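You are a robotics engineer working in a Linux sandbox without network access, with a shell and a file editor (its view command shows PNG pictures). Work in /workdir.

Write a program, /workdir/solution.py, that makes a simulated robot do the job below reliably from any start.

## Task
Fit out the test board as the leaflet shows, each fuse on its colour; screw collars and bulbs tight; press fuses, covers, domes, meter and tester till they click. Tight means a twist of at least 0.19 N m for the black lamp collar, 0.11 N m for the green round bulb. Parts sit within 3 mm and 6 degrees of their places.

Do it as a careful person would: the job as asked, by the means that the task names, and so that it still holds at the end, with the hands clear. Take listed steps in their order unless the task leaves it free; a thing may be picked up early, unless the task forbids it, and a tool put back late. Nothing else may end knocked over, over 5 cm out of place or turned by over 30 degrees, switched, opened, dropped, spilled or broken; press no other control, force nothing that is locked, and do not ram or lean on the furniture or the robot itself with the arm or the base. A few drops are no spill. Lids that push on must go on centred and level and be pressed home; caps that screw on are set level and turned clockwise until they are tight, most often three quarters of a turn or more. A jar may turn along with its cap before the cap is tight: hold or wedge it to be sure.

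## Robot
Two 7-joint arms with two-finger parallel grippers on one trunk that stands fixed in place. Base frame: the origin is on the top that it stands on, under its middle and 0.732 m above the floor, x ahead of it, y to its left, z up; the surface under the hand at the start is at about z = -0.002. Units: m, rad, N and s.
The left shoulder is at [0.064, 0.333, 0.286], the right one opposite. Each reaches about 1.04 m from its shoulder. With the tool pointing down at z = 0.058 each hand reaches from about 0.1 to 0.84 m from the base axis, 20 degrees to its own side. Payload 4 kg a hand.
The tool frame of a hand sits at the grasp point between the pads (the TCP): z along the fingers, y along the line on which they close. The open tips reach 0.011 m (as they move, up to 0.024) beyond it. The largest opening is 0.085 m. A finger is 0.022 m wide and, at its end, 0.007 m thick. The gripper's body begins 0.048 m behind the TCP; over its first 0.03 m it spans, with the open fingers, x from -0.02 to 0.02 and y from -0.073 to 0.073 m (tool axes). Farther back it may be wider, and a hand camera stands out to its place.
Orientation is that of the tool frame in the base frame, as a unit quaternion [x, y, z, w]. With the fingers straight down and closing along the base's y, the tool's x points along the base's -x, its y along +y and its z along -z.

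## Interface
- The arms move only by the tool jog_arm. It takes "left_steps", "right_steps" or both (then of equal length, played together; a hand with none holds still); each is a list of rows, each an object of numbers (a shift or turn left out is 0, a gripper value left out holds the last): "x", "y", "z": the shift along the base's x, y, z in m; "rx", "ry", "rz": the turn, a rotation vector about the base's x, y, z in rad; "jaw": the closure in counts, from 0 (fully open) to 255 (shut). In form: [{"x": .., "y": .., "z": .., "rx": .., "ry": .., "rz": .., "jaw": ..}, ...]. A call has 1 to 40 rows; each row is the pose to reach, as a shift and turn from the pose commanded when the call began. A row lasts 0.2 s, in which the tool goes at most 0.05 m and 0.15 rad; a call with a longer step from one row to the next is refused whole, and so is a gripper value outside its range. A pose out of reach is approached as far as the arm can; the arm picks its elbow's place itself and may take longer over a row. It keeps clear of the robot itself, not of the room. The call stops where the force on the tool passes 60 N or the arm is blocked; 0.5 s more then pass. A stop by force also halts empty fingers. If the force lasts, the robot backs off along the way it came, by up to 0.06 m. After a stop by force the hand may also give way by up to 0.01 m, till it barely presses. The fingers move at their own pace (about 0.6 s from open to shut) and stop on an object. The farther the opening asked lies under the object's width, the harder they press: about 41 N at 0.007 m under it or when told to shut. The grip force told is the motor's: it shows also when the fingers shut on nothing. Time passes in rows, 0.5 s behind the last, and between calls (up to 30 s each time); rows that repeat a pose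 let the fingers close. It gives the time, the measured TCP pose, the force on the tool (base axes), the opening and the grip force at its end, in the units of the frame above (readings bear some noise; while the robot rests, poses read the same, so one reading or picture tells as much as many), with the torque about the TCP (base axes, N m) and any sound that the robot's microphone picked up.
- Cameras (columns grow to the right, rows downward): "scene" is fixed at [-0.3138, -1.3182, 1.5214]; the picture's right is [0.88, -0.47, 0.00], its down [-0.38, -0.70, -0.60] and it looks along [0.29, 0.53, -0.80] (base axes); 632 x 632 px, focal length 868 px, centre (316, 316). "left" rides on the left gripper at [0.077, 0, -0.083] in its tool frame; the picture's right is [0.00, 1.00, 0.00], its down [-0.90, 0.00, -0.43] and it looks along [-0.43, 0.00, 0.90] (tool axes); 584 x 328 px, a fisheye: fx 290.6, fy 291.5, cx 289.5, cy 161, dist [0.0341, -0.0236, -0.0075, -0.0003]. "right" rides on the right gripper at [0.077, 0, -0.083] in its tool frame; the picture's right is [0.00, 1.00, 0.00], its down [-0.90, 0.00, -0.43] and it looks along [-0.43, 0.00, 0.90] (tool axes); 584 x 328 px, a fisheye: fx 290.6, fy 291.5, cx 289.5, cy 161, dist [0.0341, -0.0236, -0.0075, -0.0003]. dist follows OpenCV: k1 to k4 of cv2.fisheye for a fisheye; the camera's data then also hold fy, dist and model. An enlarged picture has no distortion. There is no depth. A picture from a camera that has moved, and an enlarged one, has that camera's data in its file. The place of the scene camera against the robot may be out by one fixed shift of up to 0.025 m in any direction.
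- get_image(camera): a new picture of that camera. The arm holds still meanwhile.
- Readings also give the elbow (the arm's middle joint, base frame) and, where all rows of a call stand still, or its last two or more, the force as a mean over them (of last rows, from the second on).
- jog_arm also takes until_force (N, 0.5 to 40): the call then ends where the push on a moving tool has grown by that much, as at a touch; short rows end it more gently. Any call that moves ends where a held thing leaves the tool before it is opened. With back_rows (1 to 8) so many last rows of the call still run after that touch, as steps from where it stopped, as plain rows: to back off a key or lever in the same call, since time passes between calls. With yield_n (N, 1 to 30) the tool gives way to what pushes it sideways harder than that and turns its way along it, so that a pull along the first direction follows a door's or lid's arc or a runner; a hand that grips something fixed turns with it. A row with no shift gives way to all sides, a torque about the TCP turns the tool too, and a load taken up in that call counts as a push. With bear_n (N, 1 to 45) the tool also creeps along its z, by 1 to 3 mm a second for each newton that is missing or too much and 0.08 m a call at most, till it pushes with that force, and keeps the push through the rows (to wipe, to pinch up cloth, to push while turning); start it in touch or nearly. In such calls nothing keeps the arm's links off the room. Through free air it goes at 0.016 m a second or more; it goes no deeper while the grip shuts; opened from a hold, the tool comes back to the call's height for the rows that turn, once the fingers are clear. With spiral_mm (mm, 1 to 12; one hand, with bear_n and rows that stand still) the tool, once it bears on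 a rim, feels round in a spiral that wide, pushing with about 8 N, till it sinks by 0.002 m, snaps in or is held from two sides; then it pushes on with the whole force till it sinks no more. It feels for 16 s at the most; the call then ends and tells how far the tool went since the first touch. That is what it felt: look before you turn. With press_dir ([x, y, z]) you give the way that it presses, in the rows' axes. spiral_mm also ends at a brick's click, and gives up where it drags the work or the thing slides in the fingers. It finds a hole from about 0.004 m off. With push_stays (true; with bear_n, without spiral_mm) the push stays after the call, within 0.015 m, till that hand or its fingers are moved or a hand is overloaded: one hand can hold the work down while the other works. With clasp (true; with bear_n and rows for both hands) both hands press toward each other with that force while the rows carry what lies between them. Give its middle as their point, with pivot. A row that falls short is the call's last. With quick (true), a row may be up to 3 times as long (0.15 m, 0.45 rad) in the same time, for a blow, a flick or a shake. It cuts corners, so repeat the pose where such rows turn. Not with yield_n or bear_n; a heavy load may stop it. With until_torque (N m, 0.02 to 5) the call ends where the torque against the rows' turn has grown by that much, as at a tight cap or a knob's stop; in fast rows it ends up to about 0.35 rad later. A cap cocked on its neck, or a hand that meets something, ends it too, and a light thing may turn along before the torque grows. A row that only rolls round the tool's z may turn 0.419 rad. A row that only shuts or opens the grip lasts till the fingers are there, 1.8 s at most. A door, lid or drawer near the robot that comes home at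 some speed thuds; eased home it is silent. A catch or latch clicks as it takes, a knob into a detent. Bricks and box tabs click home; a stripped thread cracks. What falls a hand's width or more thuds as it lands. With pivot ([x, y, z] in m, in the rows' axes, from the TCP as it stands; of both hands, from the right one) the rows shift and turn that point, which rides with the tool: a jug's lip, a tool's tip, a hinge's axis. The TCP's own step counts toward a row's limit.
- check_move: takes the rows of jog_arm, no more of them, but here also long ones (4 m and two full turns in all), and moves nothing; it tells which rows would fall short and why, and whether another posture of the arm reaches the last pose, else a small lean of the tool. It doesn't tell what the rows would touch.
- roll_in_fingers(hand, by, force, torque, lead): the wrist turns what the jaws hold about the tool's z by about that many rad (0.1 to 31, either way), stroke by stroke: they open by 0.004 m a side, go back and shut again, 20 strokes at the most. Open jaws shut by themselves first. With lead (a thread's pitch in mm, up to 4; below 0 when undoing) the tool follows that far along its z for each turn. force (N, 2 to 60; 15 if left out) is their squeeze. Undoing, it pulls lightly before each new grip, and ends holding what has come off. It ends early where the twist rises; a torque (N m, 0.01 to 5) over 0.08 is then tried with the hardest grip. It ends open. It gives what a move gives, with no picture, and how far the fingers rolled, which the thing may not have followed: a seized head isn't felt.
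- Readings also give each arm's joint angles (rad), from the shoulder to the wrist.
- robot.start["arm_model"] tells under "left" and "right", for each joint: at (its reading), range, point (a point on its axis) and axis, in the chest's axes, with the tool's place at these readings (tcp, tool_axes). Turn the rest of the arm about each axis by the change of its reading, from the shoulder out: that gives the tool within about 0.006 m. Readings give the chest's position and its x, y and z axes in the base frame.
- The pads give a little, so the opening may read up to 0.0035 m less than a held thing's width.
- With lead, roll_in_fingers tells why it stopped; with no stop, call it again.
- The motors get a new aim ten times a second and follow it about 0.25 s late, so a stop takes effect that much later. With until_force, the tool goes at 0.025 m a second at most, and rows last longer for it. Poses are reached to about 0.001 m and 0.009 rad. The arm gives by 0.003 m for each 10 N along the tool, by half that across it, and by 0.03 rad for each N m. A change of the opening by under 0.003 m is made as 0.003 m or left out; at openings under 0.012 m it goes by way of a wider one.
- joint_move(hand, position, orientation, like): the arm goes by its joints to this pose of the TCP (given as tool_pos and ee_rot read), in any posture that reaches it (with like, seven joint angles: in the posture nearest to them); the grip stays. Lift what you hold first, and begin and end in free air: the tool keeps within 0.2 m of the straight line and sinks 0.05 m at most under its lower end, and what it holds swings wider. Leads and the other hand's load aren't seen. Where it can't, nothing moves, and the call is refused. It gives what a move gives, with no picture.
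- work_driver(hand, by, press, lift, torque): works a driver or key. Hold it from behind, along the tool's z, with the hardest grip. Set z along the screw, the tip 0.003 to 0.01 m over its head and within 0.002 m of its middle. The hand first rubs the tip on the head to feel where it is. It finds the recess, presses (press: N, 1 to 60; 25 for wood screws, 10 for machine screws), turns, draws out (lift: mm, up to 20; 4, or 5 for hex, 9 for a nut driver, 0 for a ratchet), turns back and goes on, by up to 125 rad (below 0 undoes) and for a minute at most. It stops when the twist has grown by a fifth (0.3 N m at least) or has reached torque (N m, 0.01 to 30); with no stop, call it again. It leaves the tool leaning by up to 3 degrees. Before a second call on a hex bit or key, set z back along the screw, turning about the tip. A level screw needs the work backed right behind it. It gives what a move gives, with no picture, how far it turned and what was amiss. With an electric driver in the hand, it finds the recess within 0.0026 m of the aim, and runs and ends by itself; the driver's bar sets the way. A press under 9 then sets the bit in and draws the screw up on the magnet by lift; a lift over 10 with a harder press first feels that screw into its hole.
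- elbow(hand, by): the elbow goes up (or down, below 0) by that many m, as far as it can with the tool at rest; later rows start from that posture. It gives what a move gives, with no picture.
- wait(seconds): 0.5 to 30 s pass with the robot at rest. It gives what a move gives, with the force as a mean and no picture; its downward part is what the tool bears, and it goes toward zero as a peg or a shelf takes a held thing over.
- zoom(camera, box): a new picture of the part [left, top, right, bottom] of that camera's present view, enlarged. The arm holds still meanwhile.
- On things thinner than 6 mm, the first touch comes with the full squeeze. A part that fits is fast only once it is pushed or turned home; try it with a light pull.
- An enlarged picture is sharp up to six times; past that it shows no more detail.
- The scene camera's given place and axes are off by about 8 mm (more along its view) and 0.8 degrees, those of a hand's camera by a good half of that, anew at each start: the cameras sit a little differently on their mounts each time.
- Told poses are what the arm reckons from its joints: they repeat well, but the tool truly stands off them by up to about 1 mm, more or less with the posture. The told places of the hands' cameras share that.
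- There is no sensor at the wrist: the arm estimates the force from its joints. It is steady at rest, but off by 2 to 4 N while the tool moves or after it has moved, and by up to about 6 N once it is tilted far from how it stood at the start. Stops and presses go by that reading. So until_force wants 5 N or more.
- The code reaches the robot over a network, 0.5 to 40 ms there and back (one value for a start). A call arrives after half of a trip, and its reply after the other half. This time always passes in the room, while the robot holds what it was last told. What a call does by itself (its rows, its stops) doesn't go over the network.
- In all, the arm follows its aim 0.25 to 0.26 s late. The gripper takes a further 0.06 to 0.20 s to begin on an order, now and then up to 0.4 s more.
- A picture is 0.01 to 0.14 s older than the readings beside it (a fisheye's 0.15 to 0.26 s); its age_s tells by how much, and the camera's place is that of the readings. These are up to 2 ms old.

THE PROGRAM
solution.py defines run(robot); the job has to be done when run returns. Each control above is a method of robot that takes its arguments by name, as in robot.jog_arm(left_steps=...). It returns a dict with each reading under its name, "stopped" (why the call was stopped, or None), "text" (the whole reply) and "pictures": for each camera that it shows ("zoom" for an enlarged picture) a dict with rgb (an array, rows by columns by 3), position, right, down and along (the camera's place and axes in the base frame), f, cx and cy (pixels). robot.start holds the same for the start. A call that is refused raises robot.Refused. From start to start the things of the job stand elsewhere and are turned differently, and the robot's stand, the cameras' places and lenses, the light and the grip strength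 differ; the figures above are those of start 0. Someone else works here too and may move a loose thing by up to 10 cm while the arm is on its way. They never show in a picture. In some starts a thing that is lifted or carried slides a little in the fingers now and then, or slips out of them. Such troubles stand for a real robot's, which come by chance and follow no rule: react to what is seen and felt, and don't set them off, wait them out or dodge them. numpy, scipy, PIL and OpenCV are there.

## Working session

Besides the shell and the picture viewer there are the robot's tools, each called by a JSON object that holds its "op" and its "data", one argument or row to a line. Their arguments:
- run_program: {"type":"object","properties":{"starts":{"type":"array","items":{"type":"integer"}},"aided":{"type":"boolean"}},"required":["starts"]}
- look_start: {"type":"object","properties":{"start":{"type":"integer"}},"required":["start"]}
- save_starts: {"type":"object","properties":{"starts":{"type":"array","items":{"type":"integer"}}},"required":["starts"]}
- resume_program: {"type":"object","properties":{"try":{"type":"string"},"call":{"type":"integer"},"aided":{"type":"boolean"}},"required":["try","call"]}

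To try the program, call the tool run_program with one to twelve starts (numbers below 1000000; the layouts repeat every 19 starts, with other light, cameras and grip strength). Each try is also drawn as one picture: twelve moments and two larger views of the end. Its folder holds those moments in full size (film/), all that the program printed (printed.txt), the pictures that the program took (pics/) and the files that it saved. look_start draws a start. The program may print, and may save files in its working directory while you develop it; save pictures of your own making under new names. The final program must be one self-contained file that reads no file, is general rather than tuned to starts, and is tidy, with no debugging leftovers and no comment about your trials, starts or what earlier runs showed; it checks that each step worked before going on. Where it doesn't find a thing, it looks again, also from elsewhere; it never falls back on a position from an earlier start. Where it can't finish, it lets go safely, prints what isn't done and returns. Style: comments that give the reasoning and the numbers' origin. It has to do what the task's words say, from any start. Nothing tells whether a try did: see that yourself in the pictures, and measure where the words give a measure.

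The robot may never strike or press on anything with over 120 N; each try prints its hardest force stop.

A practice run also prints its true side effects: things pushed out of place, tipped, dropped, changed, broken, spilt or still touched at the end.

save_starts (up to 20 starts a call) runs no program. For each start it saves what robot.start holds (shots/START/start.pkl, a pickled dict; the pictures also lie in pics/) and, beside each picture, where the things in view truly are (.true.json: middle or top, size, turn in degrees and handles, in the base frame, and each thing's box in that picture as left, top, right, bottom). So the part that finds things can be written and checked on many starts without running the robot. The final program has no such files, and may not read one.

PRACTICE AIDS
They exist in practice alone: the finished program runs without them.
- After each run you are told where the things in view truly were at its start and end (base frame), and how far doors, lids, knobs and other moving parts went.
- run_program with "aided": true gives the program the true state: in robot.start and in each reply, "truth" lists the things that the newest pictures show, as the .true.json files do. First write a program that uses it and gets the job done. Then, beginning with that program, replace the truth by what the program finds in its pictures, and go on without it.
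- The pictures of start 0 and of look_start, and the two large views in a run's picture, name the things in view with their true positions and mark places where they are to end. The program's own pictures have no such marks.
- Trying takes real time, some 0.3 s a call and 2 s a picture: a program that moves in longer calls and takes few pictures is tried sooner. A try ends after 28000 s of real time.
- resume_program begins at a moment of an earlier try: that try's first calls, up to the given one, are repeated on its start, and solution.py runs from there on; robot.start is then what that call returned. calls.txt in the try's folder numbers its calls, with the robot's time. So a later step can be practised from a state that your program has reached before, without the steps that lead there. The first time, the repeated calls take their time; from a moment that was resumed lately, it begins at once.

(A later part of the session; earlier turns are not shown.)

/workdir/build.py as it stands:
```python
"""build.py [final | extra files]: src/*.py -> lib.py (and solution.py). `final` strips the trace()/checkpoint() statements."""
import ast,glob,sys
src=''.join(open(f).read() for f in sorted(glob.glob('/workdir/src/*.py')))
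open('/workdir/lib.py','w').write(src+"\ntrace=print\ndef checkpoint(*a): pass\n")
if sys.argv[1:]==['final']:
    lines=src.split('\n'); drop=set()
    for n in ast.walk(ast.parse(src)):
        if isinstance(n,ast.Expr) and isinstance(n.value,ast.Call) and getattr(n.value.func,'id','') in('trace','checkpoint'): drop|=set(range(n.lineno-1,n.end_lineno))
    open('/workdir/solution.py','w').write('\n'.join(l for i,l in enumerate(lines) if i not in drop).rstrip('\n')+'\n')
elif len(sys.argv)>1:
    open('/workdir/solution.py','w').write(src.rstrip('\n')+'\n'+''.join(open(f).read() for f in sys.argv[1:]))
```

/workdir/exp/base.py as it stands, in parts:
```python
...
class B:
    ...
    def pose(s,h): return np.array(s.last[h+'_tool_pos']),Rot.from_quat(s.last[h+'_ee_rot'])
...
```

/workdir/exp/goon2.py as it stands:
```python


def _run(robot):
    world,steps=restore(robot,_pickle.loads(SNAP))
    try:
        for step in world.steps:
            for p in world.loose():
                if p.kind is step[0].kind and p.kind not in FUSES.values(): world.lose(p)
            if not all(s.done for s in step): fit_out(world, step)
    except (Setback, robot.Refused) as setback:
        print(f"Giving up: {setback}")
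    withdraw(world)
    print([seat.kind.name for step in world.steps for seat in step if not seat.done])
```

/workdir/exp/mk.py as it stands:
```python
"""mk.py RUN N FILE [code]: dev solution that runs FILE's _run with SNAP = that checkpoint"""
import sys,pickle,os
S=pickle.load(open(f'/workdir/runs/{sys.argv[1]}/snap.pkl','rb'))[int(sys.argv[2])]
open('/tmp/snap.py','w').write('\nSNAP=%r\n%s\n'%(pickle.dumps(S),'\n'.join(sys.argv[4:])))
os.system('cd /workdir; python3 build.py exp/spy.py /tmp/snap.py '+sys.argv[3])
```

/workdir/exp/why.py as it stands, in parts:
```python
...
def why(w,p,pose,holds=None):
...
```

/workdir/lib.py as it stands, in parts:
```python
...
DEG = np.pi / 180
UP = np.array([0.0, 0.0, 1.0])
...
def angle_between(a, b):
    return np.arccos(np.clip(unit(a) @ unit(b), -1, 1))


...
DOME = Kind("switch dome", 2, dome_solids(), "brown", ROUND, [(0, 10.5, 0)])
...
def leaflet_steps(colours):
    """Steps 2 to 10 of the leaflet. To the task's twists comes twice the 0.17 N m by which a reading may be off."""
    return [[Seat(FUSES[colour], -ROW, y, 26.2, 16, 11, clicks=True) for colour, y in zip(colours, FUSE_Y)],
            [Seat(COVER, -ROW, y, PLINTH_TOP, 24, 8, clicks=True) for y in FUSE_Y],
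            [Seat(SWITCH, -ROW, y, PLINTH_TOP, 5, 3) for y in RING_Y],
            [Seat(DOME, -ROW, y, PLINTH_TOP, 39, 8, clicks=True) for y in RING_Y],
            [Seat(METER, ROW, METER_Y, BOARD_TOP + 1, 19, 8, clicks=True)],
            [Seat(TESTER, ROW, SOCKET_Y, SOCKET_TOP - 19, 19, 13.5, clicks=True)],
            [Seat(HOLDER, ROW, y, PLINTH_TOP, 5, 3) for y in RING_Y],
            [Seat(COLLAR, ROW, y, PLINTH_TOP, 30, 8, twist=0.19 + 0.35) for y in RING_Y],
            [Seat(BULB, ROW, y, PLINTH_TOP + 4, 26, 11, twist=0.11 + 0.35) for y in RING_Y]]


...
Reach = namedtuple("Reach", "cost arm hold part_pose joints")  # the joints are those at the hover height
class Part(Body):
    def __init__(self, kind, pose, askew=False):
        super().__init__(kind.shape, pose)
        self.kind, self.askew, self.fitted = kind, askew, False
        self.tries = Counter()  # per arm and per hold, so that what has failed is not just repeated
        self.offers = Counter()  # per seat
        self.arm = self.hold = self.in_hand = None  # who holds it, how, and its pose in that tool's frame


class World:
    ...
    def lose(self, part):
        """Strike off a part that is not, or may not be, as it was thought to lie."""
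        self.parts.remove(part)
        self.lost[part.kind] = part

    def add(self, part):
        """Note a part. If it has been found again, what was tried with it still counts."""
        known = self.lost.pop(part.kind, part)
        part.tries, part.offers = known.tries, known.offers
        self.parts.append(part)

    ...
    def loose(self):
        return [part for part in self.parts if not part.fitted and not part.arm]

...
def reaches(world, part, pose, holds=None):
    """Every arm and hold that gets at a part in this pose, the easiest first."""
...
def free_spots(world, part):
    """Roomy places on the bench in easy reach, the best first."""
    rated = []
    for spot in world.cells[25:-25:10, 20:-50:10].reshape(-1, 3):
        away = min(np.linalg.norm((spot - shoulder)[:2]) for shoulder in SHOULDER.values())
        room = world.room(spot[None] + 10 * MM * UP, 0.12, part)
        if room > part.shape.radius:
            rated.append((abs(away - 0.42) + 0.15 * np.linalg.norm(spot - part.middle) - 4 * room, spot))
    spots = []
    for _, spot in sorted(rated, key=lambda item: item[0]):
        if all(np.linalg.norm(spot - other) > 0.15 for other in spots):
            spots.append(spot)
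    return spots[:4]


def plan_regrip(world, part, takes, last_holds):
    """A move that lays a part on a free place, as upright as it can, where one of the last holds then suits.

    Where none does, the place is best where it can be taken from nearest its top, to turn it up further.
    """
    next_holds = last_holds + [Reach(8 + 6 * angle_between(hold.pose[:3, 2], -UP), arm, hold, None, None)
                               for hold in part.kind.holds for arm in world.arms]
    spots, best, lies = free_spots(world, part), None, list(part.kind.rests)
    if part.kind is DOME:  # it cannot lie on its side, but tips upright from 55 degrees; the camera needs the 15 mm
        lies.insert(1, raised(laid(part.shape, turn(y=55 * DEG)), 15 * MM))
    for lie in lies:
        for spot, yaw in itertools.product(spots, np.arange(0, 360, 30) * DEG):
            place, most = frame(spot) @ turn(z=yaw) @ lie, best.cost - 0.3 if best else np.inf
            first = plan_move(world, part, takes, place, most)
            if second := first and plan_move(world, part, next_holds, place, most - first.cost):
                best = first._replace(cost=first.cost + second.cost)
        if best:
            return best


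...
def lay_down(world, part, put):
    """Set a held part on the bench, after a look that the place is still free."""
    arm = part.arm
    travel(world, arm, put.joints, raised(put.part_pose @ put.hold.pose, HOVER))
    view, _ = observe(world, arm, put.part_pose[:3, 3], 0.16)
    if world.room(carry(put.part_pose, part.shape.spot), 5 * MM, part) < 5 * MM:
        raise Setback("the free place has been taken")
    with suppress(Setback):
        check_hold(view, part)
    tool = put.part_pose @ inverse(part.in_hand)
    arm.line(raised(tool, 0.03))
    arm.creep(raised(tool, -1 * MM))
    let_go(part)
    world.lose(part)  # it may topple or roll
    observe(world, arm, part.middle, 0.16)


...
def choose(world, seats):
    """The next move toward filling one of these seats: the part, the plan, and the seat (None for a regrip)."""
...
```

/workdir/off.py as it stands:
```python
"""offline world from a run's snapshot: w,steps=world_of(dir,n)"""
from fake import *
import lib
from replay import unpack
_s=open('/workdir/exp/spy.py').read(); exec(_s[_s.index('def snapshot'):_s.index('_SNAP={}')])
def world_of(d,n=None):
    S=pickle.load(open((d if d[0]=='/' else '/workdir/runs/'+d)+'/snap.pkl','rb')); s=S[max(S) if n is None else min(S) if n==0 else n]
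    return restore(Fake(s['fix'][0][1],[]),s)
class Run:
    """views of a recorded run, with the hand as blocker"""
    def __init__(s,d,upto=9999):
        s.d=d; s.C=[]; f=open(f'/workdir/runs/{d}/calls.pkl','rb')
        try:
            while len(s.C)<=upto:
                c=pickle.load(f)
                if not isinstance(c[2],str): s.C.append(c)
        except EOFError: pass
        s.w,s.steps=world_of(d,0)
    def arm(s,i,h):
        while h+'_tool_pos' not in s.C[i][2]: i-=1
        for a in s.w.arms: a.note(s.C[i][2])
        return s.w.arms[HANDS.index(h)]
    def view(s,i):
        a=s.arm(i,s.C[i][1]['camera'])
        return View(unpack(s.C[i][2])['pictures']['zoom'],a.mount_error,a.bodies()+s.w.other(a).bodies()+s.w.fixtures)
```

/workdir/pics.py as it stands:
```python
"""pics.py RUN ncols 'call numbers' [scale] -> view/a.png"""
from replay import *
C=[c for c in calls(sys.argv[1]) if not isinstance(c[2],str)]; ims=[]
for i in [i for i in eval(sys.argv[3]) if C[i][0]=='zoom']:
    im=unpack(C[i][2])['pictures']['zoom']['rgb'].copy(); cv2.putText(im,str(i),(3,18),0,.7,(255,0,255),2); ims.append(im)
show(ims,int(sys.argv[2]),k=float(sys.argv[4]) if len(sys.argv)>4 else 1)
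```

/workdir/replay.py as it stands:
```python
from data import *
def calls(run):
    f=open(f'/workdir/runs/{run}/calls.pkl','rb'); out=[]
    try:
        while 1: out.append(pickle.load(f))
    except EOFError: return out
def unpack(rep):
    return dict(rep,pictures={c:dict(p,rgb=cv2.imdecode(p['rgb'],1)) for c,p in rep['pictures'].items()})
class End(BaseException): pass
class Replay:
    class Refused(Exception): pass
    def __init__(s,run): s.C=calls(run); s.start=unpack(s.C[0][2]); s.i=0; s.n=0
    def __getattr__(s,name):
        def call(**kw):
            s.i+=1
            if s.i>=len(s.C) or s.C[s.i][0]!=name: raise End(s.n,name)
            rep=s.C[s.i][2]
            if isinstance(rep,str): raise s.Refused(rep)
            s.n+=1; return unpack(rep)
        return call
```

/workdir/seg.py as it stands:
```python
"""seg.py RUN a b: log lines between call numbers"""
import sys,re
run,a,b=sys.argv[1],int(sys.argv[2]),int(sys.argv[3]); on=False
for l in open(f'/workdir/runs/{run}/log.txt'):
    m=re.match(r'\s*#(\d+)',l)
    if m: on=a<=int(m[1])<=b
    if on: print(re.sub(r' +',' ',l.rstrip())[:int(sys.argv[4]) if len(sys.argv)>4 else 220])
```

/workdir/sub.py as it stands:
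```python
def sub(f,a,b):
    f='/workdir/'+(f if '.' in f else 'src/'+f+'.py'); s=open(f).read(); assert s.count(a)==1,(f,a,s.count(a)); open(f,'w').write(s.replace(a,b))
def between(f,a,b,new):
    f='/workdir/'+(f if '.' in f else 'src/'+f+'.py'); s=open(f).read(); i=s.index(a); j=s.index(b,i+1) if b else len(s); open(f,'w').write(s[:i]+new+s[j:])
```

{"op": "resume_program", "data": {
  "try": "028_start157",
  "call": 548
}}

```text
start 157: the program ran to its end; ended at 2419 s after 809 calls; force stops 0; side effects: none; picture: runs/029_start157/film.png
truly, at the start (base frame, m): porcelain tumbler switch middle [0.551, 0.163, 0.018], turned 2.0 degrees; porcelain lamp holder middle [0.244, -0.341, 0.013], turned -27.0 degrees; porcelain tumbler switch middle [0.535, 0.293, 0.018], turned 52.0 degrees; porcelain lamp holder middle [0.264, -0.465, 0.013], turned 94.0 degrees; red cartridge fuse middle [0.454, 0.389, 0.008], turned 56.0 degrees; yellow cartridge fuse middle [0.292, 0.47, 0.008], turned -175.0 degrees; blue cartridge fuse middle [0.186, 0.195, 0.008], turned 143.0 degrees; porcelain fuse cover middle [0.352, 0.406, 0.013], turned -30.0 degrees; porcelain fuse cover middle [0.176, 0.337, 0.013], turned -31.0 degrees; porcelain fuse cover middle [0.631, 0.389, 0.013], turned 100.0 degrees; brown switch dome middle [0.574, 0.49, 0.01], turned 53.0 degrees; brown switch dome middle [0.363, -0.301, 0.01], turned 149.0 degrees; square volt meter middle [0.508, 0.093, 0.014], turned 87.0 degrees; orange socket tester middle [0.183, -0.039, 0.019], turned -92.0 degrees; black lamp collar middle [0.525, -0.404, 0.012], turned -151.0 degrees; black lamp collar middle [0.132, -0.139, 0.012], turned -107.0 degrees
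truly, at the end (base frame, m): 
Trying again: the red fuse does not sit as it should
Trying again: this cover belongs on another fuse
Trying again: this cover belongs on another fuse
Giving up: a switch dome could not be found or fitted
['switch dome', 'meter', 'tester', 'lamp holder', 'lamp holder', 'lamp collar', 'lamp collar', 'bulb', 'bulb']
```

```bash
cd /workdir && ALL=1 python3 brief.py '029_*' | sed 's/\.\.\.\.*/../g' | cut -c1-260; grep -E "^(FOUND|GONE)" runs/029_start157/log.txt | cut -c1-80 | head -50
```

```text
029_start157:
0 yellow fuse L 0 0.81 0.17 to [-52 92.] s86 s84 h82 b92 h84 b91 z7.28 <snap@22>
#18 blue fuse R 0 0.74 0.39 to [-52 34.] s84 s82 h86 b90 h84 b89 z5.21 <snap@22>
#41 red fuse L 36 4.68 3.01 to [-52 150.] s86 s91 REF h92 b92 h90 b90 z10.48 !red fuse does not sit as it should
#81 red fuse L 0 0.13 0.28 to [-52 150.] s90 s87 h88 b93 h87 b91 z5.7 <snap@22> H +cov0.. +cov0.. H.. H.. H.. +cov0
#120 cover L 18 4.37 1.19 to [-52 34.].. s98 s97 h93 b90 h85 b92 z-0.25 !this cover belongs on another fuse
#154 cover L 18 0 1.25 to [-52 92.] h93 b93 h86 b91 z0.89 <snap@22>
#163 cover L 36 3.87 1.93 to [-52 34.] s98 s97 REF h94 b87 h98 b88 z-0.27 !this cover belongs on another fuse
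#189 cover L 36 0 1.92 to [-52 150.] h96 b78 h93 b81 z1.39 <snap@22>
#199 cover L 45 3.74 3.05 to [-52 34.] s98 s95 REF h88 b87 h94 b87 z1 <snap@22> H.. +swi0. +swi0..
#234 switch L 128 0.17 2.05 to None s88 s67 REF REF h74. +swi0
#254 switch L 45 2.47 2.4 to None.. s88 s83.. h78.. +swi0..
#292 switch L 0 0.01 0.65 to [-52 -52.] s93 s93 h86 b83 h89 b78 z0.36 b82 i79
#311 switch L 63 1.5 3.34 to None.. s77 s84 REF h83. +swi0
#337 switch L 0 0.01 0.68 to [ -52 -138.] s92 s92 h89 b80 h91 b79 z0.76 b80 i76 H. +dom0 H H H H +dom0..
#375 dome L 0 0.02 0.36 to [-52 -52.].. s88 s94 h91 b84 h92 b81 z1.19 <snap@40>
#407 dome R 180 0.88 0.01 to None s78 s81 h91 +dom0
#427 dome R 180 0.01 0.01 to None s81 s89 h90. +dom0
#444 dome R 180 0.01 0.01 to None s82 s87 h90. +dom0
#461 dome R 180 0.01 0.01 to None s84 s87 h89 +dom0
#478 dome R 180 0.01 0.01 to None s83 s86 h91. +dom0
#495 dome R 180 0.01 0.01 to None s81 s88 h90 +dom0
#512 dome R 180 0.01 0.01 to None s81 s87 h90. +dom0
#529 dome R 180 0.01 0.01 to None s82 s88 h91. +dom0
#546 dome R 180 0.01 0.01 to None s81 s86 h90 +dom0
#563 dome R 180 0.01 0.01 to None s81 s88 h91. +dom0
#580 dome R 180 0.01 0.01 to None s81 s88 h90. +dom0
#597 dome R 180 0.01 0.01 to None s82 s87 h91 +dom0
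#614 dome R 180 0.01 0.01 to None s81 s88 h90 +dom0
#631 dome R 180 0.01 0.01 to None s82 s89 h91. +dom0
#648 dome R 180 0.01 0.01 to None s82 s88 h91. +dom0
#665 dome R 180 0.01 0.01 to None s81 s87 h89. +dom0
#682 dome R 180 0.01 0.01 to None s80 s87 h88. +dom0
#699 dome R 180 0.01 0.01 to None s83 s87 h92 +dom0
#716 dome R 180 0.01 0.01 to None s82 s87 h89 +dom0
#733 dome R 180 0.01 0.01 to None s83 s88 h88. +dom0
#750 dome R 180 0.01 0.01 to None s83 s88 h89. +dom0
#767 dome R 180 0.01 0.01 to None s81 s86 h90. +dom0
#784 dome R 180 0.01 0.01 to None s81 s88 h89 +dom0 !cpu 313 real 1911
FOUND fuse cover [630.29 389.76  16.1 ] 90 False
FOUND fuse cover [422.39 480.72  16.46] 90 False
FOUND fuse cover [149.72 541.49  36.33] 90 False
FOUND switch [500.94 299.47  11.51] 129 False
FOUND switch [692.79 207.64  19.65] 90 False
FOUND switch [475.62 346.38  19.59] 90 False
FOUND switch [424.14 480.61  17.19] 0 False
FOUND switch [473.9  345.41  17.54] 0 False
FOUND switch dome [ 479.94 -491.62   11.22] 180 False
FOUND switch dome [573.82 489.42  11.05] 0 False
FOUND switch dome [ 440.46 -509.01   11.11] 180 False
FOUND switch dome [ 440.79 -508.74   11.2 ] 180 False
FOUND switch dome [ 440.06 -508.83   11.12] 180 False
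FOUND switch dome [ 440.45 -509.04   11.11] 180 False
FOUND switch dome [ 440.1  -508.76   11.24] 180 False
FOUND switch dome [ 440.46 -508.83   11.15] 180 False
FOUND switch dome [ 439.83 -508.5    11.18] 180 False
FOUND switch dome [ 440.06 -508.94   11.15] 180 False
FOUND switch dome [ 440.38 -508.79   11.24] 180 False
FOUND switch dome [ 440.19 -508.5    11.26] 180 False
FOUND switch dome [ 440.49 -509.02   11.12] 180 False
FOUND switch dome [ 440.47 -508.88   11.18] 180 False
FOUND switch dome [ 440.05 -508.26   11.17] 180 False
FOUND switch dome [ 440.04 -508.85   11.18] 180 False
FOUND switch dome [ 440.25 -508.55   11.13] 180 False
FOUND switch dome [ 440.3  -508.89   11.14] 180 False
FOUND switch dome [ 440.56 -508.85   11.2 ] 180 False
FOUND switch dome [ 439.9  -509.14   11.24] 180 False
FOUND switch dome [ 440.42 -508.85   11.15] 180 False
FOUND switch dome [ 440.19 -508.65   11.16] 180 False
FOUND switch dome [ 440.54 -509.19   11.07] 180 False
FOUND switch dome [ 440.01 -508.88   11.18] 180 False
FOUND switch dome [ 439.82 -508.77   11.22] 180 False
```

```bash
cd /workdir && cat > exp/t34.py <<'E'
import sys; sys.path[:0]=['/workdir','/workdir/exp']
from why import *
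for n in (407,427):
  w,steps=world_of('029_start157',n); p=[p for p in w.loose() if p.kind is DOME][0]; seats=[s for s in steps[3] if not s.done]
  print([(t.arm.hand[0],round(angle_between(t.hold.pose[:3,2],-UP)/DEG),round(t.cost,1)) for t in reaches(w,p,p.pose)],np.round(free_spots(w,p),2))
  print(why(w,p,p.pose,[h for h in DOME.holds if round(angle_between(h.pose[:3,2],-UP)/DEG)==115]))
  for k in range(4):
    q,plan,seat=choose(w,seats); p.pose=plan.put.part_pose; a=round(angle_between(p.pose[:3,2],UP)/DEG); print(a,p.middle,plan.cost)
    if a==55: break
E
python3 exp/t34.py; python3 seg.py 029_start157 56 82 170
```

```text
[('r', 180, np.float64(0.2)), ('r', 167, np.float64(0.8)), ('r', 167, np.float64(0.9)), ('r', 154, np.float64(1.4)), ('r', 154, np.float64(1.6)), ('r', 141, np.float64(2.1)), ('r', 141, np.float64(2.1)), ('l', 141, np.float64(3.1)), ('r', 128, np.float64(3.2)), ('l', 141, np.float64(4.5))] [[ 0.47  0.35 -0.  ]
 [ 0.44 -0.51 -0.  ]
 [ 0.38  0.49 -0.  ]
 [ 0.61  0.23 -0.  ]]
{'l ik': 38, 'r ik': 20, 'r z0 bench': 14, 'l z0 bench': 5, 'r z0 other': 5, 'l z0 lamp collar': 3, 'r z0 lamp collar': 3}
180 [ 0.44 -0.51  0.01] 25.16216608781082
180 [ 0.44 -0.51  0.01] 24.990986437567216
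180 [ 0.44 -0.51  0.01] 24.990986437567216
180 [ 0.44 -0.51  0.01] 24.990986437567216
[('r', 180, np.float64(0.0)), ('r', 167, np.float64(0.7)), ('r', 167, np.float64(0.7)), ('r', 154, np.float64(1.4)), ('r', 154, np.float64(1.4)), ('r', 141, np.float64(2.1)), ('r', 141, np.float64(2.2)), ('l', 141, np.float64(2.6)), ('r', 128, np.float64(3.4)), ('l', 128, np.float64(3.5))] [[ 0.47  0.35 -0.  ]
 [ 0.44 -0.51 -0.  ]
 [ 0.38  0.49 -0.  ]
 [ 0.61  0.23 -0.  ]]
{'l ik': 38, 'r ik': 22, 'r z0 bench': 13, 'r z0 other': 7, 'l z0 bench': 5, 'l z0 bulb': 3, 'r z0 bulb+lamp collar': 3}
180 [ 0.44 -0.51  0.01] 24.990150445159355
180 [ 0.44 -0.51  0.01] 24.990986437567216
180 [ 0.44 -0.51  0.01] 24.990986437567216
180 [ 0.44 -0.51  0.01] 24.990986437567216
 #56 1212.7 jog_arm l {'rows': 5, 'dz': 70.0} [456.1 404.8 107.4] F [1.6, -1.7, -1.8] Tz -0.38 w 20.9 49.6
 #57 1213.8 joint_move l {} [455.1 405. 157.9] F [1.7, -2.5, -3.0] Tz -0.16 w 20.9 49.9
 #58 1216.7 joint_move l {} [717.5 398.2 158.6] F [0.6, 0.1, -0.8] Tz -0.13 w 20.9 49.5
 # joint_move REFUSED it found no way there; nothing moved
 #59 1218.5 joint_move l {} [779.2 425.6 172.7] F [0.1, 0.3, -0.9] Tz -0.07 w 20.9 49.8
 #60 1220.3 joint_move l {} [778.6 445. 166.8] F [1.5, 0.4, -1.6] Tz 0.16 w 20.9 49.8
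 #61 1223.2 joint_move l {} [613.2 392.6 118.4] F [0.4, 1.0, -0.8] Tz 0.06 w 20.9 49.7
 #62 1226.0 joint_move l {} [336.8 207.7 171.9] F [0.3, 1.0, -3.4] Tz -0.01 w 20.9 50.3
 #63 1227.1 joint_move l {} [337.3 207.7 121.5] F [-1.2, 0.6, -0.6] Tz 0.02 w 20.9 49.4
 #64 zoom l
 in hand 0.92 [ 0.11 0.23 0.65 5.04 -9.45 -0.46]
 board 0.92 [-0.65 1.05 -1.05]
 #65 1228.8 jog_arm l {'rows': 5, 'dz': -50.6} [335.9 208.5 71.1] F [0.1, 0.8, -2.4] Tz 0.14 w 20.9 49.4
 #66 zoom l
 in hand 0.9 [-0.32 0.17 0.74 5.01 -6.92 -0.57]
 board 0.9 [-0.99 0.99 -1.03]
 #67 1230.3 jog_arm l {'until_force': 8.0, 'rows': 7, 'dz': -22.8} [335.4 209. 60.9] F [0.9, 0.3, -0.3] Tz -0.11 w 20.9 49.9 stopped in row 4 (left hand): touch
 lowered [ 0.11 0.13 10.48]
 #68 1232.8 jog_arm l {'bear_n': 22, 'rows': 10, 'dz': 0.0} [336.5 208.8 58.2] F [0.4, 1.4, 21.3] Tz -0.11 w 20.5 49.9
 #69 1235.3 jog_arm l {'bear_n': 32, 'rows': 10, 'dz': 0.0} [336.9 208.8 54.5] F [1.2, 0.8, 30.2] Tz -0.21 w 20.5 49.8
 #70 1237.8 jog_arm l {'bear_n': 6, 'rows': 10, 'dz': 0.0} [336.7 208.8 54.6] F [2.8, -0.4, 7.1] Tz -0.19 w 20.5 49.8
 #71 1239.3 jog_arm l {'rows': 2, 'dz': 0.0} [336.7 208.7 54.6] F [0.2, -0.4, -0.3] Tz 0.1 w 31.2 0.1
 #72 1240.8 jog_arm l {'rows': 5, 'dz': 70.0} [335.5 208.7 122.4] F [0.1, 0.4, -0.7] Tz -0.19 w 31.2 0.1
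 #73 1242.2 jog_arm l {'rows': 2, 'dz': 0.0} [335.5 208.7 122.3] F [0.3, 0.4, -0.8] Tz -0.19 w 0.0 36.2
 #74 1243.5 jog_arm l {'rows': 4, 'dz': -31.4} [339.5 208.1 90.6] F [1.0, 0.6, -0.4] Tz 0.02 w 0.0 37.0
 #75 1245.3 jog_arm l {'until_force': 8.0, 'rows': 8, 'dz': -25.0} [339.5 207.8 73.1] F [0.4, 0.9, 0.1] Tz 0.1 w 0.0 39.8 stopped in row 7 (left hand): touch
 #76 1247.9 jog_arm l {'bear_n': 30, 'rows': 10, 'dz': 0.0} [339.7 207.8 72.8] F [-2.6, 2.6, 30.2] Tz 0.08 w 0.0 39.6
 #77 1250.4 jog_arm l {'bear_n': 40, 'rows': 10, 'dz': 0.0} [339.8 207.8 72.8] F [-3.3, 3.1, 40.3] Tz 0.1 w 0.0 40.2
 #78 1252.9 jog_arm l {'bear_n': 45, 'rows': 10, 'dz': 0.0} [339.8 207.8 72.7] F [-3.5, 3.2, 45.2] Tz 0.09 w 0.0 40.2
 #79 1254.4 jog_arm l {'rows': 5, 'dz': -2.1} [339.9 207.8 72.7] F [-4.1, 3.5, 50.3] Tz 0.08 w 0.0 39.7
 #80 1256.9 jog_arm l {'bear_n': 6, 'rows': 10, 'dz': 0.0} [339.6 207.8 73. ] F [-1.0, 1.1, 5.5] Tz -0.05 w 0.0 39.2
 #81 1258.4 jog_arm l {'rows': 5, 'dz': 70.0} [339.6 208.1 140.2] F [0.9, 0.7, -0.8] Tz -0.02 w 0.0 36.6
SETBACK the red fuse does not sit as it should
CHECKPOINT 81 cpu 5 real 349
== red fuse left lean 0 cost 0.13 0.28 to [-52. 150.]
 #82 1260.2 jog_arm l {'rows': 2, 'dz': 0.0} [339.5 208.1 140. ] F [1.0, 1.0, -1.0] Tz 0.01 w 31.9 0.1
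```

```bash
cd /workdir && python3 - <<'E'
from sub import *
sub('80_handling','Reach(8 + 6 * angle','Reach(8 + 20 * angle')
sub('80_handling','''"""Roomy places on the bench in easy reach, the best first."""''','''"""Roomy places on the bench in easy reach where the part has not been laid before, the best first."""''')
sub('80_handling','''        if room > part.shape.radius:
''','''        if room > part.shape.radius and all(np.linalg.norm(spot - old) > 0.07 for old in part.trail[-4:]):
''')
sub('80_handling','return spots[:4]','return spots[:7]')
sub('80_handling','''    world.lose(part)  # it may topple or roll
''','''    part.trail.append(put.part_pose[:3, 3])
    world.lose(part)  # it may topple or roll
''')
sub('50_world','''        self.offers = Counter()  # per seat
''','''        self.offers, self.trail = Counter(), []  # how often it was offered to each seat, and where it was laid down
''')
sub('50_world','part.tries, part.offers = known.tries, known.offers','part.tries, part.offers, part.trail = known.tries, known.offers, known.trail')
E
python3 build.py; time python3 exp/t34.py | cut -c1-200 | grep -v "^ \[\|^\[\|^{"; ALL=1 python3 brief.py '02[16]_*' | grep -E "(red|blue|yellow) fuse [LR]" | grep -oE " z[0-9.-]+( <snap@[0-9-]+>)?" | awk '{print int(substr($1,2)+.5), $2}' | sort -n | uniq -c
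```

```text
180 [0.61 0.23 0.01] 53.181027507200405
55 [0.47 0.35 0.04] 9.79252150541511
180 [0.61 0.23 0.01] 52.92869218506819
55 [0.47 0.35 0.04] 9.79252150541511
      1 4 <snap@22>
      2 5 <snap@22>
      8 6 <snap@22>
      4 6 <snap@30>
     33 7 <snap@22>
      5 7 <snap@30>
     16 8 <snap@22>
      2 8 <snap@30>
      1 9 
      1 9 <snap@22>
real	0m21.656s
user	0m21.772s
sys	0m0.133s
```

```bash
cd /workdir && python3 - <<'E'
from sub import *
sub('45_kinds','26.2, 16, 11,','26.2, 16, 10,')
E
python3 exp/mk.py 029_start157 407 exp/goon2.py
```

```text
(no output)
```

{"op": "resume_program", "data": {
  "try": "029_start157",
  "call": 955
}}

```text
start 157: the program ran to its end; ended at 3323 s after 689 calls; force stops 1, the hardest at 67 N; side effects: none; picture: runs/030_start157/film.png
truly, at the start (base frame, m): porcelain tumbler switch middle [0.551, 0.163, 0.018], turned 2.0 degrees; porcelain lamp holder middle [0.244, -0.341, 0.013], turned -27.0 degrees; porcelain tumbler switch middle [0.535, 0.293, 0.018], turned 52.0 degrees; porcelain lamp holder middle [0.264, -0.465, 0.013], turned 94.0 degrees; red cartridge fuse middle [0.454, 0.389, 0.008], turned 56.0 degrees; yellow cartridge fuse middle [0.292, 0.47, 0.008], turned -175.0 degrees; blue cartridge fuse middle [0.186, 0.195, 0.008], turned 143.0 degrees; porcelain fuse cover middle [0.352, 0.406, 0.013], turned -30.0 degrees; porcelain fuse cover middle [0.176, 0.337, 0.013], turned -31.0 degrees; porcelain fuse cover middle [0.631, 0.389, 0.013], turned 100.0 degrees; brown switch dome middle [0.574, 0.49, 0.01], turned 53.0 degrees; brown switch dome middle [0.363, -0.301, 0.01], turned 149.0 degrees; square volt meter middle [0.508, 0.093, 0.014], turned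 87.0 degrees; orange socket tester middle [0.183, -0.039, 0.019], turned -92.0 degrees; black lamp collar middle [0.525, -0.404, 0.012], turned -151.0 degrees; black lamp collar middle [0.132, -0.139, 0.012], turned -107.0 degrees
truly, at the end (base frame, m): porcelain tumbler switch middle [0.263, -0.069, 0.042], turned -81.0 degrees; porcelain lamp holder middle [0.385, -0.008, 0.037], turned 116.0 degrees; porcelain tumbler switch middle [0.282, 0.015, 0.042], turned -103.0 degrees; porcelain lamp holder middle [0.366, -0.093, 0.037], turned -116.0 degrees; red cartridge fuse middle [0.328, 0.212, 0.039], turned -102.0 degrees; yellow cartridge fuse middle [0.315, 0.155, 0.034], turned 77.0 degrees; blue cartridge fuse middle [0.302, 0.098, 0.034], turned 77.0 degrees; porcelain fuse cover middle [0.328, 0.212, 0.041], turned 77.0 degrees; porcelain fuse cover middle [0.314, 0.155, 0.037], turned -103.0 degrees; porcelain fuse cover middle [0.302, 0.099, 0.037], turned 77.0 degrees; brown switch dome middle [0.283, 0.015, 0.034], turned -21.0 degrees; brown switch dome middle [0.264, -0.069, 0.034], turned -24.0 degrees; orange socket tester middle [0.407, 0.091, 0.041], turned -103.0 degrees; black lamp collar middle [0.384, -0.008, 0.036], turned 165.0 degrees; black lamp collar middle [0.365, -0.092, 0.036], turned 14.0 degrees; green round bulb middle [0.384, -0.008, 0.064], turned 98.0 degrees
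Trying again: the meter does not sit as it should
Trying again: the meter does not sit as it should
Trying again: the meter does not sit as it should
Trying again: the meter does not sit as it should
Trying again: the meter does not sit as it should
Trying again: the meter is not where it was
[]
```

```bash
cd /workdir
ALL=1 python3 brief.py '030_*' | sed 's/\.\.\.\.*/../g' | cut -c1-260; python3 seg.py 029_start157 82 103 170; python3 seg.py 029_start157 190 199 170
```

```text
030_start157: H. +dom0
#5 dome R 167 0.85 0.68 to None s89 s87 h89. +dom0
#25 dome L 115 4.11 3.15 to None s95 s97.. h93. +dom0..
#63 dome R 9 1.18 0.84 to [ -52 -138.] s87 s86 h91 b80 h91 b77 z1.7 <snap@32> H.. +met0..
#93 meter L 141 3.34 3.17 to None.. s98 s99 REF h97. +met0
#123 meter L 27 2.87 1.93 to [ 52 135.].. s63 s65 REF h87 b89 h90 b90 z1.22 !meter does not sit as it should
#162 meter L 0 0.05 0.03 to [ 52 135.] s88 s88 h87 b88 h87 b87 z-0.24 !meter does not sit as it should
#191 meter L 0 0.11 0.03 to [ 52 135.] s88 s89 h88 b89 h86 b86 z-0.19 !meter does not sit as it should
#219 meter L 0 0.03 0.03 to [ 52 135.] s88 s88 h88 b89 h85 b87 z15.7 h86 b86 z0.1 !meter does not sit as it should
#250 meter L 0 0.04 0.03 to [ 52 135.] s88 s88 h88 b90 h86 b85 z0.3 !meter does not sit as it should
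#278 meter L 0 0.08 0.03 to [ 52 135.] s88 s45 !meter is not where it was H.. +met99*
#293 meter L 0 1.8 0.24 to [ 52 135.] s97 s97 h100 b81 h98 b81 z0.83 <snap@40> H !GONE collar [ 131.2  -137.56   24.18]. +col0. +tes0
#323 tester L 76 0.87 3.69 to None s91 s90 REF h78 +tes0
#344 tester L 9 0.16 0.5 to [52 50.] s88 s89 h85 b81 h86 b75 z9.64 <snap@22> H.. +hol0. +hol0
#369 holder R 54 2.51 3.09 to [ 52 -52.] s79 s82 REF h94 b85 h99 b85 z0.66 b84 i85
#392 holder L 128 3.43 1.7 to None s95 s100 h96.. H.. +hol0
#427 holder R 36 3.89 2.01 to [ 52 -138.].. s66 s64 REF h80 b72 h87 b65 z0.99 b72 i82 H. +col0.. H. +col0
#475 collar R 63 5.07 3.65 to [ 52 -138.] s89 s92 REF h92 b70 h89 b74 z3.7 b74 b73 roll13.09T b75 i86
#516 collar R 167 0.75 3.11 to None s86 s81.. h82. +col0..
#545 collar L 45 4.17 3.02 to [ 52 -52.] s87 s83 h88 b72 h92 b72 z3.44 b78 b77 roll12.427T b79 i82 H. +bul0. +bul0
#593 bulb R 63 1.16 3.69 to [ 52 -52.] s84 s85 h80 b68 h79 b68 z6.4 b76 b78 roll9.39T b80 i96
#626 bulb R 75 4.5 0.23 to None s94 s96 h94. +bul0
#644 bulb R 63 0.77 3.31 to [ 52 -138.] s89 s88 REF h92 b69 h93 b71 z6.78 b73 b71 roll9.268T b80 i93 !cpu 227 real 2770
 #82 1260.2 jog_arm l {'rows': 2, 'dz': 0.0} [339.5 208.1 140. ] F [1.0, 1.0, -1.0] Tz 0.01 w 31.9 0.1
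 #83 1263.2 joint_move l {} [328.1 210.9 125.3] F [0.3, 0.5, -1.6] Tz -0.09 w 31.9 0.0
 #84 zoom l
 #85 zoom l
 settle 0.9 [326.58 211.41 39.62]
 #86 1265.7 jog_arm l {'until_force': 8.0, 'rows': 9, 'dz': -34.2} [329.4 211. 90.7] F [1.1, -0.9, -1.6] Tz 0.15 w 31.9 0.1
 #87 zoom l
 settle 0.87 [327.43 211.09 40.15]
 #88 1268.1 jog_arm l {'until_force': 8.0, 'rows': 9, 'dz': -34.5} [330.1 209.8 56.5] F [0.9, -0.8, 0.7] Tz -0.01 w 31.9 0.1
 #89 1269.2 jog_arm l {'rows': 2, 'dz': 0.0} [329.8 209.6 56.5] F [0.3, -1.5, 0.6] Tz -0.18 w 20.5 49.7
 #90 1270.8 jog_arm l {'rows': 5, 'dz': 70.0} [329.6 210.4 126.6] F [0.8, 0.2, -0.8] Tz 0.15 w 20.5 49.5
 #91 1272.2 joint_move l {} [328.2 209.9 122.2] F [0.1, 0.1, -1.5] Tz -0.09 w 20.5 49.2
 #92 zoom l
 in hand 0.88 [ 0.3 0.14 -0.35 -0.36 15.58 0.43]
 board 0.93 [-1.13 1.32 -0.39]
 #93 1273.8 jog_arm l {'rows': 5, 'dz': -49.0} [326.7 210.6 73. ] F [0.5, -0.4, -0.8] Tz -0.07 w 20.5 49.8
 #94 zoom l
 in hand 0.87 [ 0.29 0.32 0.09 -0.36 14.8 2.27]
 board 0.91 [-0.86 0.66 -0.64]
 #95 1275.5 jog_arm l {'until_force': 8.0, 'rows': 7, 'dz': -23.7} [327.3 210.4 57. ] F [1.9, 0.5, -7.7] Tz -0.19 w 20.5 49.6 stopped in row 5 (left hand): touch
 lowered [0.33 0.11 5.7 ]
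 #96 1278.0 jog_arm l {'bear_n': 22, 'rows': 10, 'dz': 0.0} [327.7 210.4 51.9] F [-4.1, 0.4, 22.9] Tz 0.02 w 20.5 50.0 heard: snap
 #97 1280.5 jog_arm l {'bear_n': 6, 'rows': 10, 'dz': 0.0} [327.7 210.4 51.9] F [-1.6, -0.6, 6.5] Tz 0.02 w 20.5 50.2
 #98 1282.1 jog_arm l {'rows': 2, 'dz': 0.0} [327.7 210.4 51.9] F [-0.7, 0.0, -0.5] Tz 0.04 w 31.2 0.0
 #99 1283.6 jog_arm l {'rows': 5, 'dz': 70.0} [327. 210.5 119.6] F [0.2, 0.2, -1.6] Tz -0.12 w 31.2 0.1
CHECKPOINT 99 cpu 6 real 379
hunt 0 [-20. 435. 0.] ['fuse cover']
 #100 1286.5 joint_move l {} [392.2 468. 440.8] F [-0.5, 0.1, -1.5] Tz -0.15 w 31.2 0.0
 #101 zoom l
 #102 zoom l
 identify 0 fuse cover 0.63 [634.91 383.91 16.46]
 identify 1 fuse cover 0.99 [634.91 383.91 16.46]
 identify 2 None 0.0 [634.91 383.91 16.46]
FOUND fuse cover [630.29 389.76 16.1 ] 90 False
 #103 zoom l
 identify 0 fuse cover 0.54 [432.39 486.31 16.46]
 identify 1 fuse cover 1.0 [432.39 486.31 16.46]
 identify 2 None 0.0 [432.39 486.31 16.46]
FOUND fuse cover [422.39 480.72 16.46] 90 False
 #190 1463.2 joint_move l {} [301.3 92.4 165.5] F [-1.0, 1.8, -1.8] Tz -0.29 w 76.0 49.6
 #191 1467.5 joint_move l {} [328.5 214.4 120.5] F [1.0, -0.7, -0.8] Tz 0.04 w 76.0 49.4
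 #192 zoom l
 in hand 0.96 [ 1.15 0.11 0.76 -0.97 10.55 3.13]
 board 0.78 [-1.56 1.41 -0.52]
 #193 1469.0 jog_arm l {'rows': 4, 'dz': -43.0} [326.9 215.2 77.4] F [2.2, -0.7, -0.9] Tz 0.01 w 76.0 49.5
 #194 zoom l
 in hand 0.93 [1.24 0.02 0.6 1.96 2.11 2.19]
 board 0.81 [-0.78 1.66 -0.16]
 #195 1471.4 jog_arm l {'until_force': 8.0, 'rows': 9, 'dz': -30.6} [327.5 215.2 50.4] F [0.9, -0.7, 0.6] Tz 0.02 w 76.0 49.7 stopped in row 8 (left hand): touch
 lowered [-0.31 -0.66 1.39]
 #196 1473.9 jog_arm l {'bear_n': 22, 'rows': 10, 'dz': 0.0} [327.8 214.9 48.9] F [1.3, 1.9, 23.8] Tz -0.05 w 76.0 49.7 heard: snap
 #197 1476.4 jog_arm l {'bear_n': 6, 'rows': 10, 'dz': 0.0} [327.8 214.9 49. ] F [1.6, 0.9, 6.2] Tz -0.09 w 76.0 49.6
 #198 1477.9 jog_arm l {'rows': 2, 'dz': 0.0} [327.8 214.9 48.9] F [0.9, 0.5, -0.6] Tz -0.03 w 85.1 0.1
 #199 1479.4 jog_arm l {'rows': 5, 'dz': 70.0} [326.9 215.6 117.8] F [2.1, -0.5, -1.9] Tz -0.2 w 85.1 0.0
CHECKPOINT 199 cpu 67 real 661
== fuse cover left lean 45 cost 3.74 3.05 to [-52. 34.]
```

```bash
cd /workdir && python3 pics.py 029_start157 3 "[66,84,85,87,92,194]" 0.75
```

```text
(no output)
```

```bash
cd /workdir && grep -n "heard\|passed\|60 N" runs/030_start157/log.txt runs/029_start157/log.txt | cut -c1-220 | sed 's/runs.\(...\).*log.txt:[0-9]*:/\1/'; python3 seg.py 030_start157 141 191 150 | grep -v zoom; python3 pics.py 030_start157 3 "[146,166,174,281,283,287]" 0.75
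```

```text
030  #83 1991.1 jog_arm r {'bear_n': 32, 'rows': 10, 'dz': 0.0} [262.4 -71.5  43.1] F [-4.0, -4.7, 33.1] Tz 0.38 w 56.6 49.6 heard: snap
030  #158 2133.9 jog_arm l {'bear_n': 40, 'rows': 10, 'dz': 0.0} [415.9 171.9  73.3] F [-1.0, 0.7, 1.0] Tz 0.02 w 0.0 37.9 stopped in row 3 (left hand): the force on the tool passed its limit a
030  #317 2473.9 jog_arm l {'bear_n': 40, 'rows': 10, 'dz': 0.0} [424.6 173.1  71. ] F [-10.1, 2.8, 38.6] Tz 0.07 w 0.0 40.4 heard: snap
030  #360 2549.4 jog_arm l {'bear_n': 22, 'rows': 10, 'dz': 0.0} [407.7  89.4  65.2] F [-6.5, 5.9, 20.4] Tz -0.09 w 46.0 49.6 heard: snap
029  #15 1136.3 jog_arm l {'bear_n': 22, 'rows': 10, 'dz': 0.0} [314.7 154.   51.5] F [-1.6, 3.0, 20.5] Tz -0.03 w 20.5 50.1 heard: snap
029  #38 1178.0 jog_arm r {'bear_n': 22, 'rows': 10, 'dz': 0.0} [302.9  97.6  52.4] F [-4.5, -6.0, 21.5] Tz 0.13 w 20.5 50.0 heard: snap
029  #96 1278.0 jog_arm l {'bear_n': 22, 'rows': 10, 'dz': 0.0} [327.7 210.4  51.9] F [-4.1, 0.4, 22.9] Tz 0.02 w 20.5 50.0 heard: snap
029  #160 1410.5 jog_arm l {'bear_n': 22, 'rows': 10, 'dz': 0.0} [318.7 153.1  55.1] F [-4.1, 0.8, 21.0] Tz -0.02 w 36.1 50.0 heard: snap
029  #196 1473.9 jog_arm l {'bear_n': 22, 'rows': 10, 'dz': 0.0} [327.8 214.9  48.9] F [1.3, 1.9, 23.8] Tz -0.05 w 76.0 49.7 heard: snap
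029  #222 1518.0 jog_arm l {'bear_n': 22, 'rows': 10, 'dz': 0.0} [299.5  92.2  48.7] F [-3.3, 3.2, 22.0] Tz -0.29 w 76.0 49.6 heard: snap
029  #405 1829.9 jog_arm l {'bear_n': 40, 'rows': 10, 'dz': 0.0} [281.8  14.9  69.8] F [-5.3, 8.0, 39.4] Tz 0.0 w 16.7 2.1 heard: snap
 #141 2102.4 joint_move l {} [672.8 176.4 199.5] F [1.0, 1.6, -1.3] Tz -0.3 w 50.2 49.8
 #142 2106.0 joint_move l {} [494.1 84. 138.8] F [1.0, 0.7, -0.6] Tz -0.17 w 50.2 48.8
 # joint_move REFUSED it found no way there; nothing moved
 #143 2108.1 joint_move l {} [432.3 124.9 120.3] F [0.7, 0.3, -1.0] Tz -0.14 w 50.2 49.8
 #144 2110.3 joint_move l {} [419.7 173. 128.2] F [0.3, -0.1, -0.8] Tz -0.22 w 50.2 49.8
 in hand 0.87 [-0.45 0.22 -1.19 -2.8 55.51 0.54]
 board 0.89 [-1.17 0.05 -0.54]
 #146 2111.9 jog_arm l {'rows': 4, 'dz': -45.3} [418.7 173.2 83. ] F [0.8, 1.5, -0.3] Tz -0.32 w 50.2 49.6
 in hand 0.9 [ 0.05 -0.06 -1.98 -1.29 31.67 2.88]
 board 0.9 [-1.15 0.18 -0.33]
 #148 2114.0 jog_arm l {'until_force': 8.0, 'rows': 8, 'dz': -25.3} [418.2 173.5 61.1] F [0.8, 1.8, 1.3] Tz -0.09 w 50.2 49.7 stopped in row 7 (left h
 lowered [ 0.49 -0.13 1.22]
 #149 2116.6 jog_arm l {'bear_n': 22, 'rows': 10, 'dz': 0.0} [418.9 173.3 60.7] F [-2.9, 2.7, 19.8] Tz -0.19 w 50.2 50.4
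 #150 2119.1 jog_arm l {'bear_n': 32, 'rows': 10, 'dz': 0.0} [418.9 173.3 60.4] F [-5.6, 3.9, 31.2] Tz -0.08 w 50.2 50.2
 #151 2121.6 jog_arm l {'bear_n': 6, 'rows': 10, 'dz': 0.0} [418.8 173.2 60.8] F [-0.5, 1.9, 4.6] Tz -0.12 w 50.2 49.9
 #152 2123.3 jog_arm l {'rows': 2, 'dz': 0.0} [418.3 173.2 61.2] F [-0.6, 0.7, -0.1] Tz -0.12 w 59.7 0.0
 #153 2125.5 jog_arm l {'rows': 5, 'dz': 70.0} [418.5 173.4 128.6] F [0.6, 1.3, -0.1] Tz -0.24 w 59.7 0.1
 #154 2126.8 jog_arm l {'rows': 2, 'dz': 0.0} [418.4 173.4 128.4] F [0.8, 1.3, 0.0] Tz -0.24 w 0.0 37.8
 #155 2128.7 jog_arm l {'rows': 4, 'dz': -36.3} [416. 174.3 92.2] F [-0.1, 0.6, -0.3] Tz -0.16 w 0.0 37.8
 #156 2130.3 jog_arm l {'until_force': 8.0, 'rows': 7, 'dz': -25.0} [416.3 173.5 74.7] F [0.4, 1.0, 2.3] Tz 0.01 w 0.0 39.8 stopped in row 6 (left han
 #157 2132.8 jog_arm l {'bear_n': 30, 'rows': 10, 'dz': 0.0} [415.8 173.2 73.6] F [-5.6, 4.3, 31.5] Tz 0.09 w 0.0 39.9
 #158 2133.9 jog_arm l {'bear_n': 40, 'rows': 10, 'dz': 0.0} [415.9 171.9 73.3] F [-1.0, 0.7, 1.0] Tz 0.02 w 0.0 37.9 stopped in row 3 (left hand): th
 #159 2136.4 jog_arm l {'bear_n': 45, 'rows': 10, 'dz': 0.0} [415.9 171.7 73. ] F [-11.1, 5.8, 44.2] Tz -0.11 w 0.0 39.6
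 #160 2137.9 jog_arm l {'rows': 5, 'dz': -2.1} [415.8 171.7 73. ] F [-12.3, 6.4, 48.6] Tz -0.12 w 0.0 39.9
 #161 2140.4 jog_arm l {'bear_n': 6, 'rows': 10, 'dz': 0.0} [416.2 171.7 73.3] F [-2.0, 0.3, 5.7] Tz -0.19 w 0.0 40.4
 #162 2142.9 jog_arm l {'rows': 5, 'dz': 70.0} [416.1 172.4 140.6] F [-0.6, 1.1, -1.0] Tz -0.24 w 0.0 38.0
SETBACK the meter does not sit as it should
CHECKPOINT 162 cpu 45 real 1160
== meter left lean 0 cost 0.05 0.03 to [ 52. 135.]
 #163 2145.0 jog_arm l {'rows': 2, 'dz': 0.0} [416.1 172.4 140.4] F [-0.6, 1.0, -1.2] Tz -0.23 w 60.0 0.0
 #164 2151.4 joint_move l {} [425.5 171.3 128.1] F [0.6, 0.6, -0.8] Tz -0.24 w 60.0 0.0
 settle 0.88 [424.93 173.44 30.78]
 #167 2152.7 jog_arm l {'rows': 3, 'dz': -0.0} [424.7 173. 128.2] F [0.6, -0.3, -0.9] Tz -0.01 w 60.0 0.0
 #168 2155.2 jog_arm l {'until_force': 8.0, 'rows': 10, 'dz': -36.5} [424.7 173.3 91.6] F [0.9, 0.8, 0.8] Tz -0.05 w 60.0 0.1
 settle 0.88 [424.8 173.02 30.89]
 #170 2157.7 jog_arm l {'until_force': 8.0, 'rows': 9, 'dz': -34.9} [424.8 173. 56.7] F [0.3, 1.1, 1.0] Tz 0.05 w 60.0 0.1
 #171 2159.7 jog_arm l {'rows': 2, 'dz': 0.0} [424.9 173. 56.9] F [0.6, 0.8, 0.6] Tz 0.02 w 50.2 49.3
 #172 2161.2 jog_arm l {'rows': 5, 'dz': 70.0} [424. 173.1 127.1] F [0.7, 0.4, -1.2] Tz -0.23 w 50.2 50.0
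 #173 2162.0 joint_move l {} [425.3 171.4 127.8] F [0.9, 0.7, -0.4] Tz -0.24 w 50.2 49.8
 in hand 0.87 [ 0.45 0.27 -0.22 -1.13 17.36 3.6 ]
 board 0.88 [-0.23 1.34 0.16]
 #175 2163.5 jog_arm l {'rows': 4, 'dz': -45.6} [425.3 173.2 81.5] F [-0.1, -0.2, 1.1] Tz 0.02 w 50.2 49.5
 in hand 0.87 [ 0.67 0.12 -0.58 -0.28 10.85 1.89]
 board 0.87 [-0.17 0.9 0.57]
 #177 2165.7 jog_arm l {'until_force': 8.0, 'rows': 8, 'dz': -25.2} [424.9 172.5 58.4] F [-1.4, 1.6, 1.6] Tz -0.13 w 50.2 49.3 stopped in row 7 (left 
 lowered [-1.09 -0.09 -0.24]
 #178 2168.2 jog_arm l {'bear_n': 22, 'rows': 10, 'dz': 0.0} [425.1 172.4 58.1] F [-5.7, 3.8, 21.6] Tz -0.13 w 50.2 49.9
 #179 2170.7 jog_arm l {'bear_n': 32, 'rows': 10, 'dz': 0.0} [425.2 172.3 57.9] F [-8.5, 5.0, 33.2] Tz -0.13 w 50.2 48.9
 #180 2173.2 jog_arm l {'bear_n': 6, 'rows': 10, 'dz': 0.0} [425. 172.5 58.3] F [-2.0, 2.0, 6.3] Tz -0.13 w 50.2 49.5
 #181 2174.7 jog_arm l {'rows': 2, 'dz': 0.0} [424.9 172.5 58.3] F [-0.5, 1.5, 1.4] Tz -0.14 w 60.0 0.0
 #182 2176.2 jog_arm l {'rows': 5, 'dz': 70.0} [424.5 172.7 126.7] F [0.3, 0.7, -1.3] Tz -0.24 w 60.0 0.1
 #183 2177.8 jog_arm l {'rows': 2, 'dz': 0.0} [424.4 172.7 126.5] F [0.3, 0.6, -1.4] Tz -0.25 w 0.0 39.7
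 #184 2179.1 jog_arm l {'rows': 4, 'dz': -32.0} [424.1 173.3 94.3] F [0.1, 0.4, 0.2] Tz -0.06 w 0.0 40.3
 #185 2180.8 jog_arm l {'until_force': 8.0, 'rows': 7, 'dz': -25.0} [423.6 173.2 72.1] F [-0.8, 0.8, 0.4] Tz -0.15 w 0.0 39.9 stopped in row 6 (left h
 #186 2183.3 jog_arm l {'bear_n': 30, 'rows': 10, 'dz': 0.0} [424. 173. 71.6] F [-7.2, 3.6, 29.4] Tz -0.14 w 0.0 39.9
 #187 2185.9 jog_arm l {'bear_n': 40, 'rows': 10, 'dz': 0.0} [425.1 172.3 70.5] F [-9.2, 3.9, 40.5] Tz -0.12 w 0.0 40.0
 #188 2188.4 jog_arm l {'bear_n': 45, 'rows': 10, 'dz': 0.0} [425.1 172.3 70.5] F [-10.1, 4.5, 44.8] Tz -0.12 w 0.0 39.7
 #189 2189.9 jog_arm l {'rows': 5, 'dz': -2.1} [425.1 172.3 70.4] F [-11.3, 5.0, 49.5] Tz -0.11 w 0.0 39.9
 #190 2192.4 jog_arm l {'bear_n': 6, 'rows': 10, 'dz': 0.0} [425. 172.3 70.7] F [-1.6, 0.5, 6.4] Tz -0.12 w 0.0 39.7
 #191 2193.9 jog_arm l {'rows': 5, 'dz': 70.0} [424.1 173.1 138.5] F [-0.1, 0.8, -0.5] Tz -0.22 w 0.0 39.7
SETBACK the meter does not sit as it should
CHECKPOINT 191 cpu 46 real 1224
== meter left lean 0 cost 0.11 0.03 to [ 52. 135.]
```

```bash
cd /workdir && python3 pics.py 030_start157 3 "[122,123,147,166,174,293]" 0.75 2>&1 | tail -1; python3 seg.py 030_start157 120 140 120 | grep -v "jog_arm\|joint_move"
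```

```text
 #122 zoom l
 #123 zoom l
 identify 0 meter 0.26 [386.08 491.28 16.46]
 identify 1 meter 0.89 [386.08 491.28 16.46]
 identify 2 None 0.0 [386.08 491.28 16.46]
FOUND meter [383.05 490.67 21.93] 81 False
CHECKPOINT 123 cpu 42 real 1063
== meter left lean 27 cost 2.87 1.93 to [ 52. 135.]
 #130 zoom l
 #131 zoom l
 identify 0 lamp holder 0.22 [483.26 632.52 16.46]
 identify 1 None 0.0 [483.26 632.52 16.46]
 identify 2 None 0.0 [483.26 632.52 16.46]
 #132 zoom l
 identify 0 meter 0.25 [487.93 668.9 16.46]
 identify 1 None 0.0 [487.93 668.9 16.46]
 identify 2 None 0.0 [487.93 668.9 16.46]
 #133 zoom l
 settle 0.63 [383.93 488.61 21.76]
 #136 zoom l
 settle 0.65 [383.93 488.7 21.49]
```

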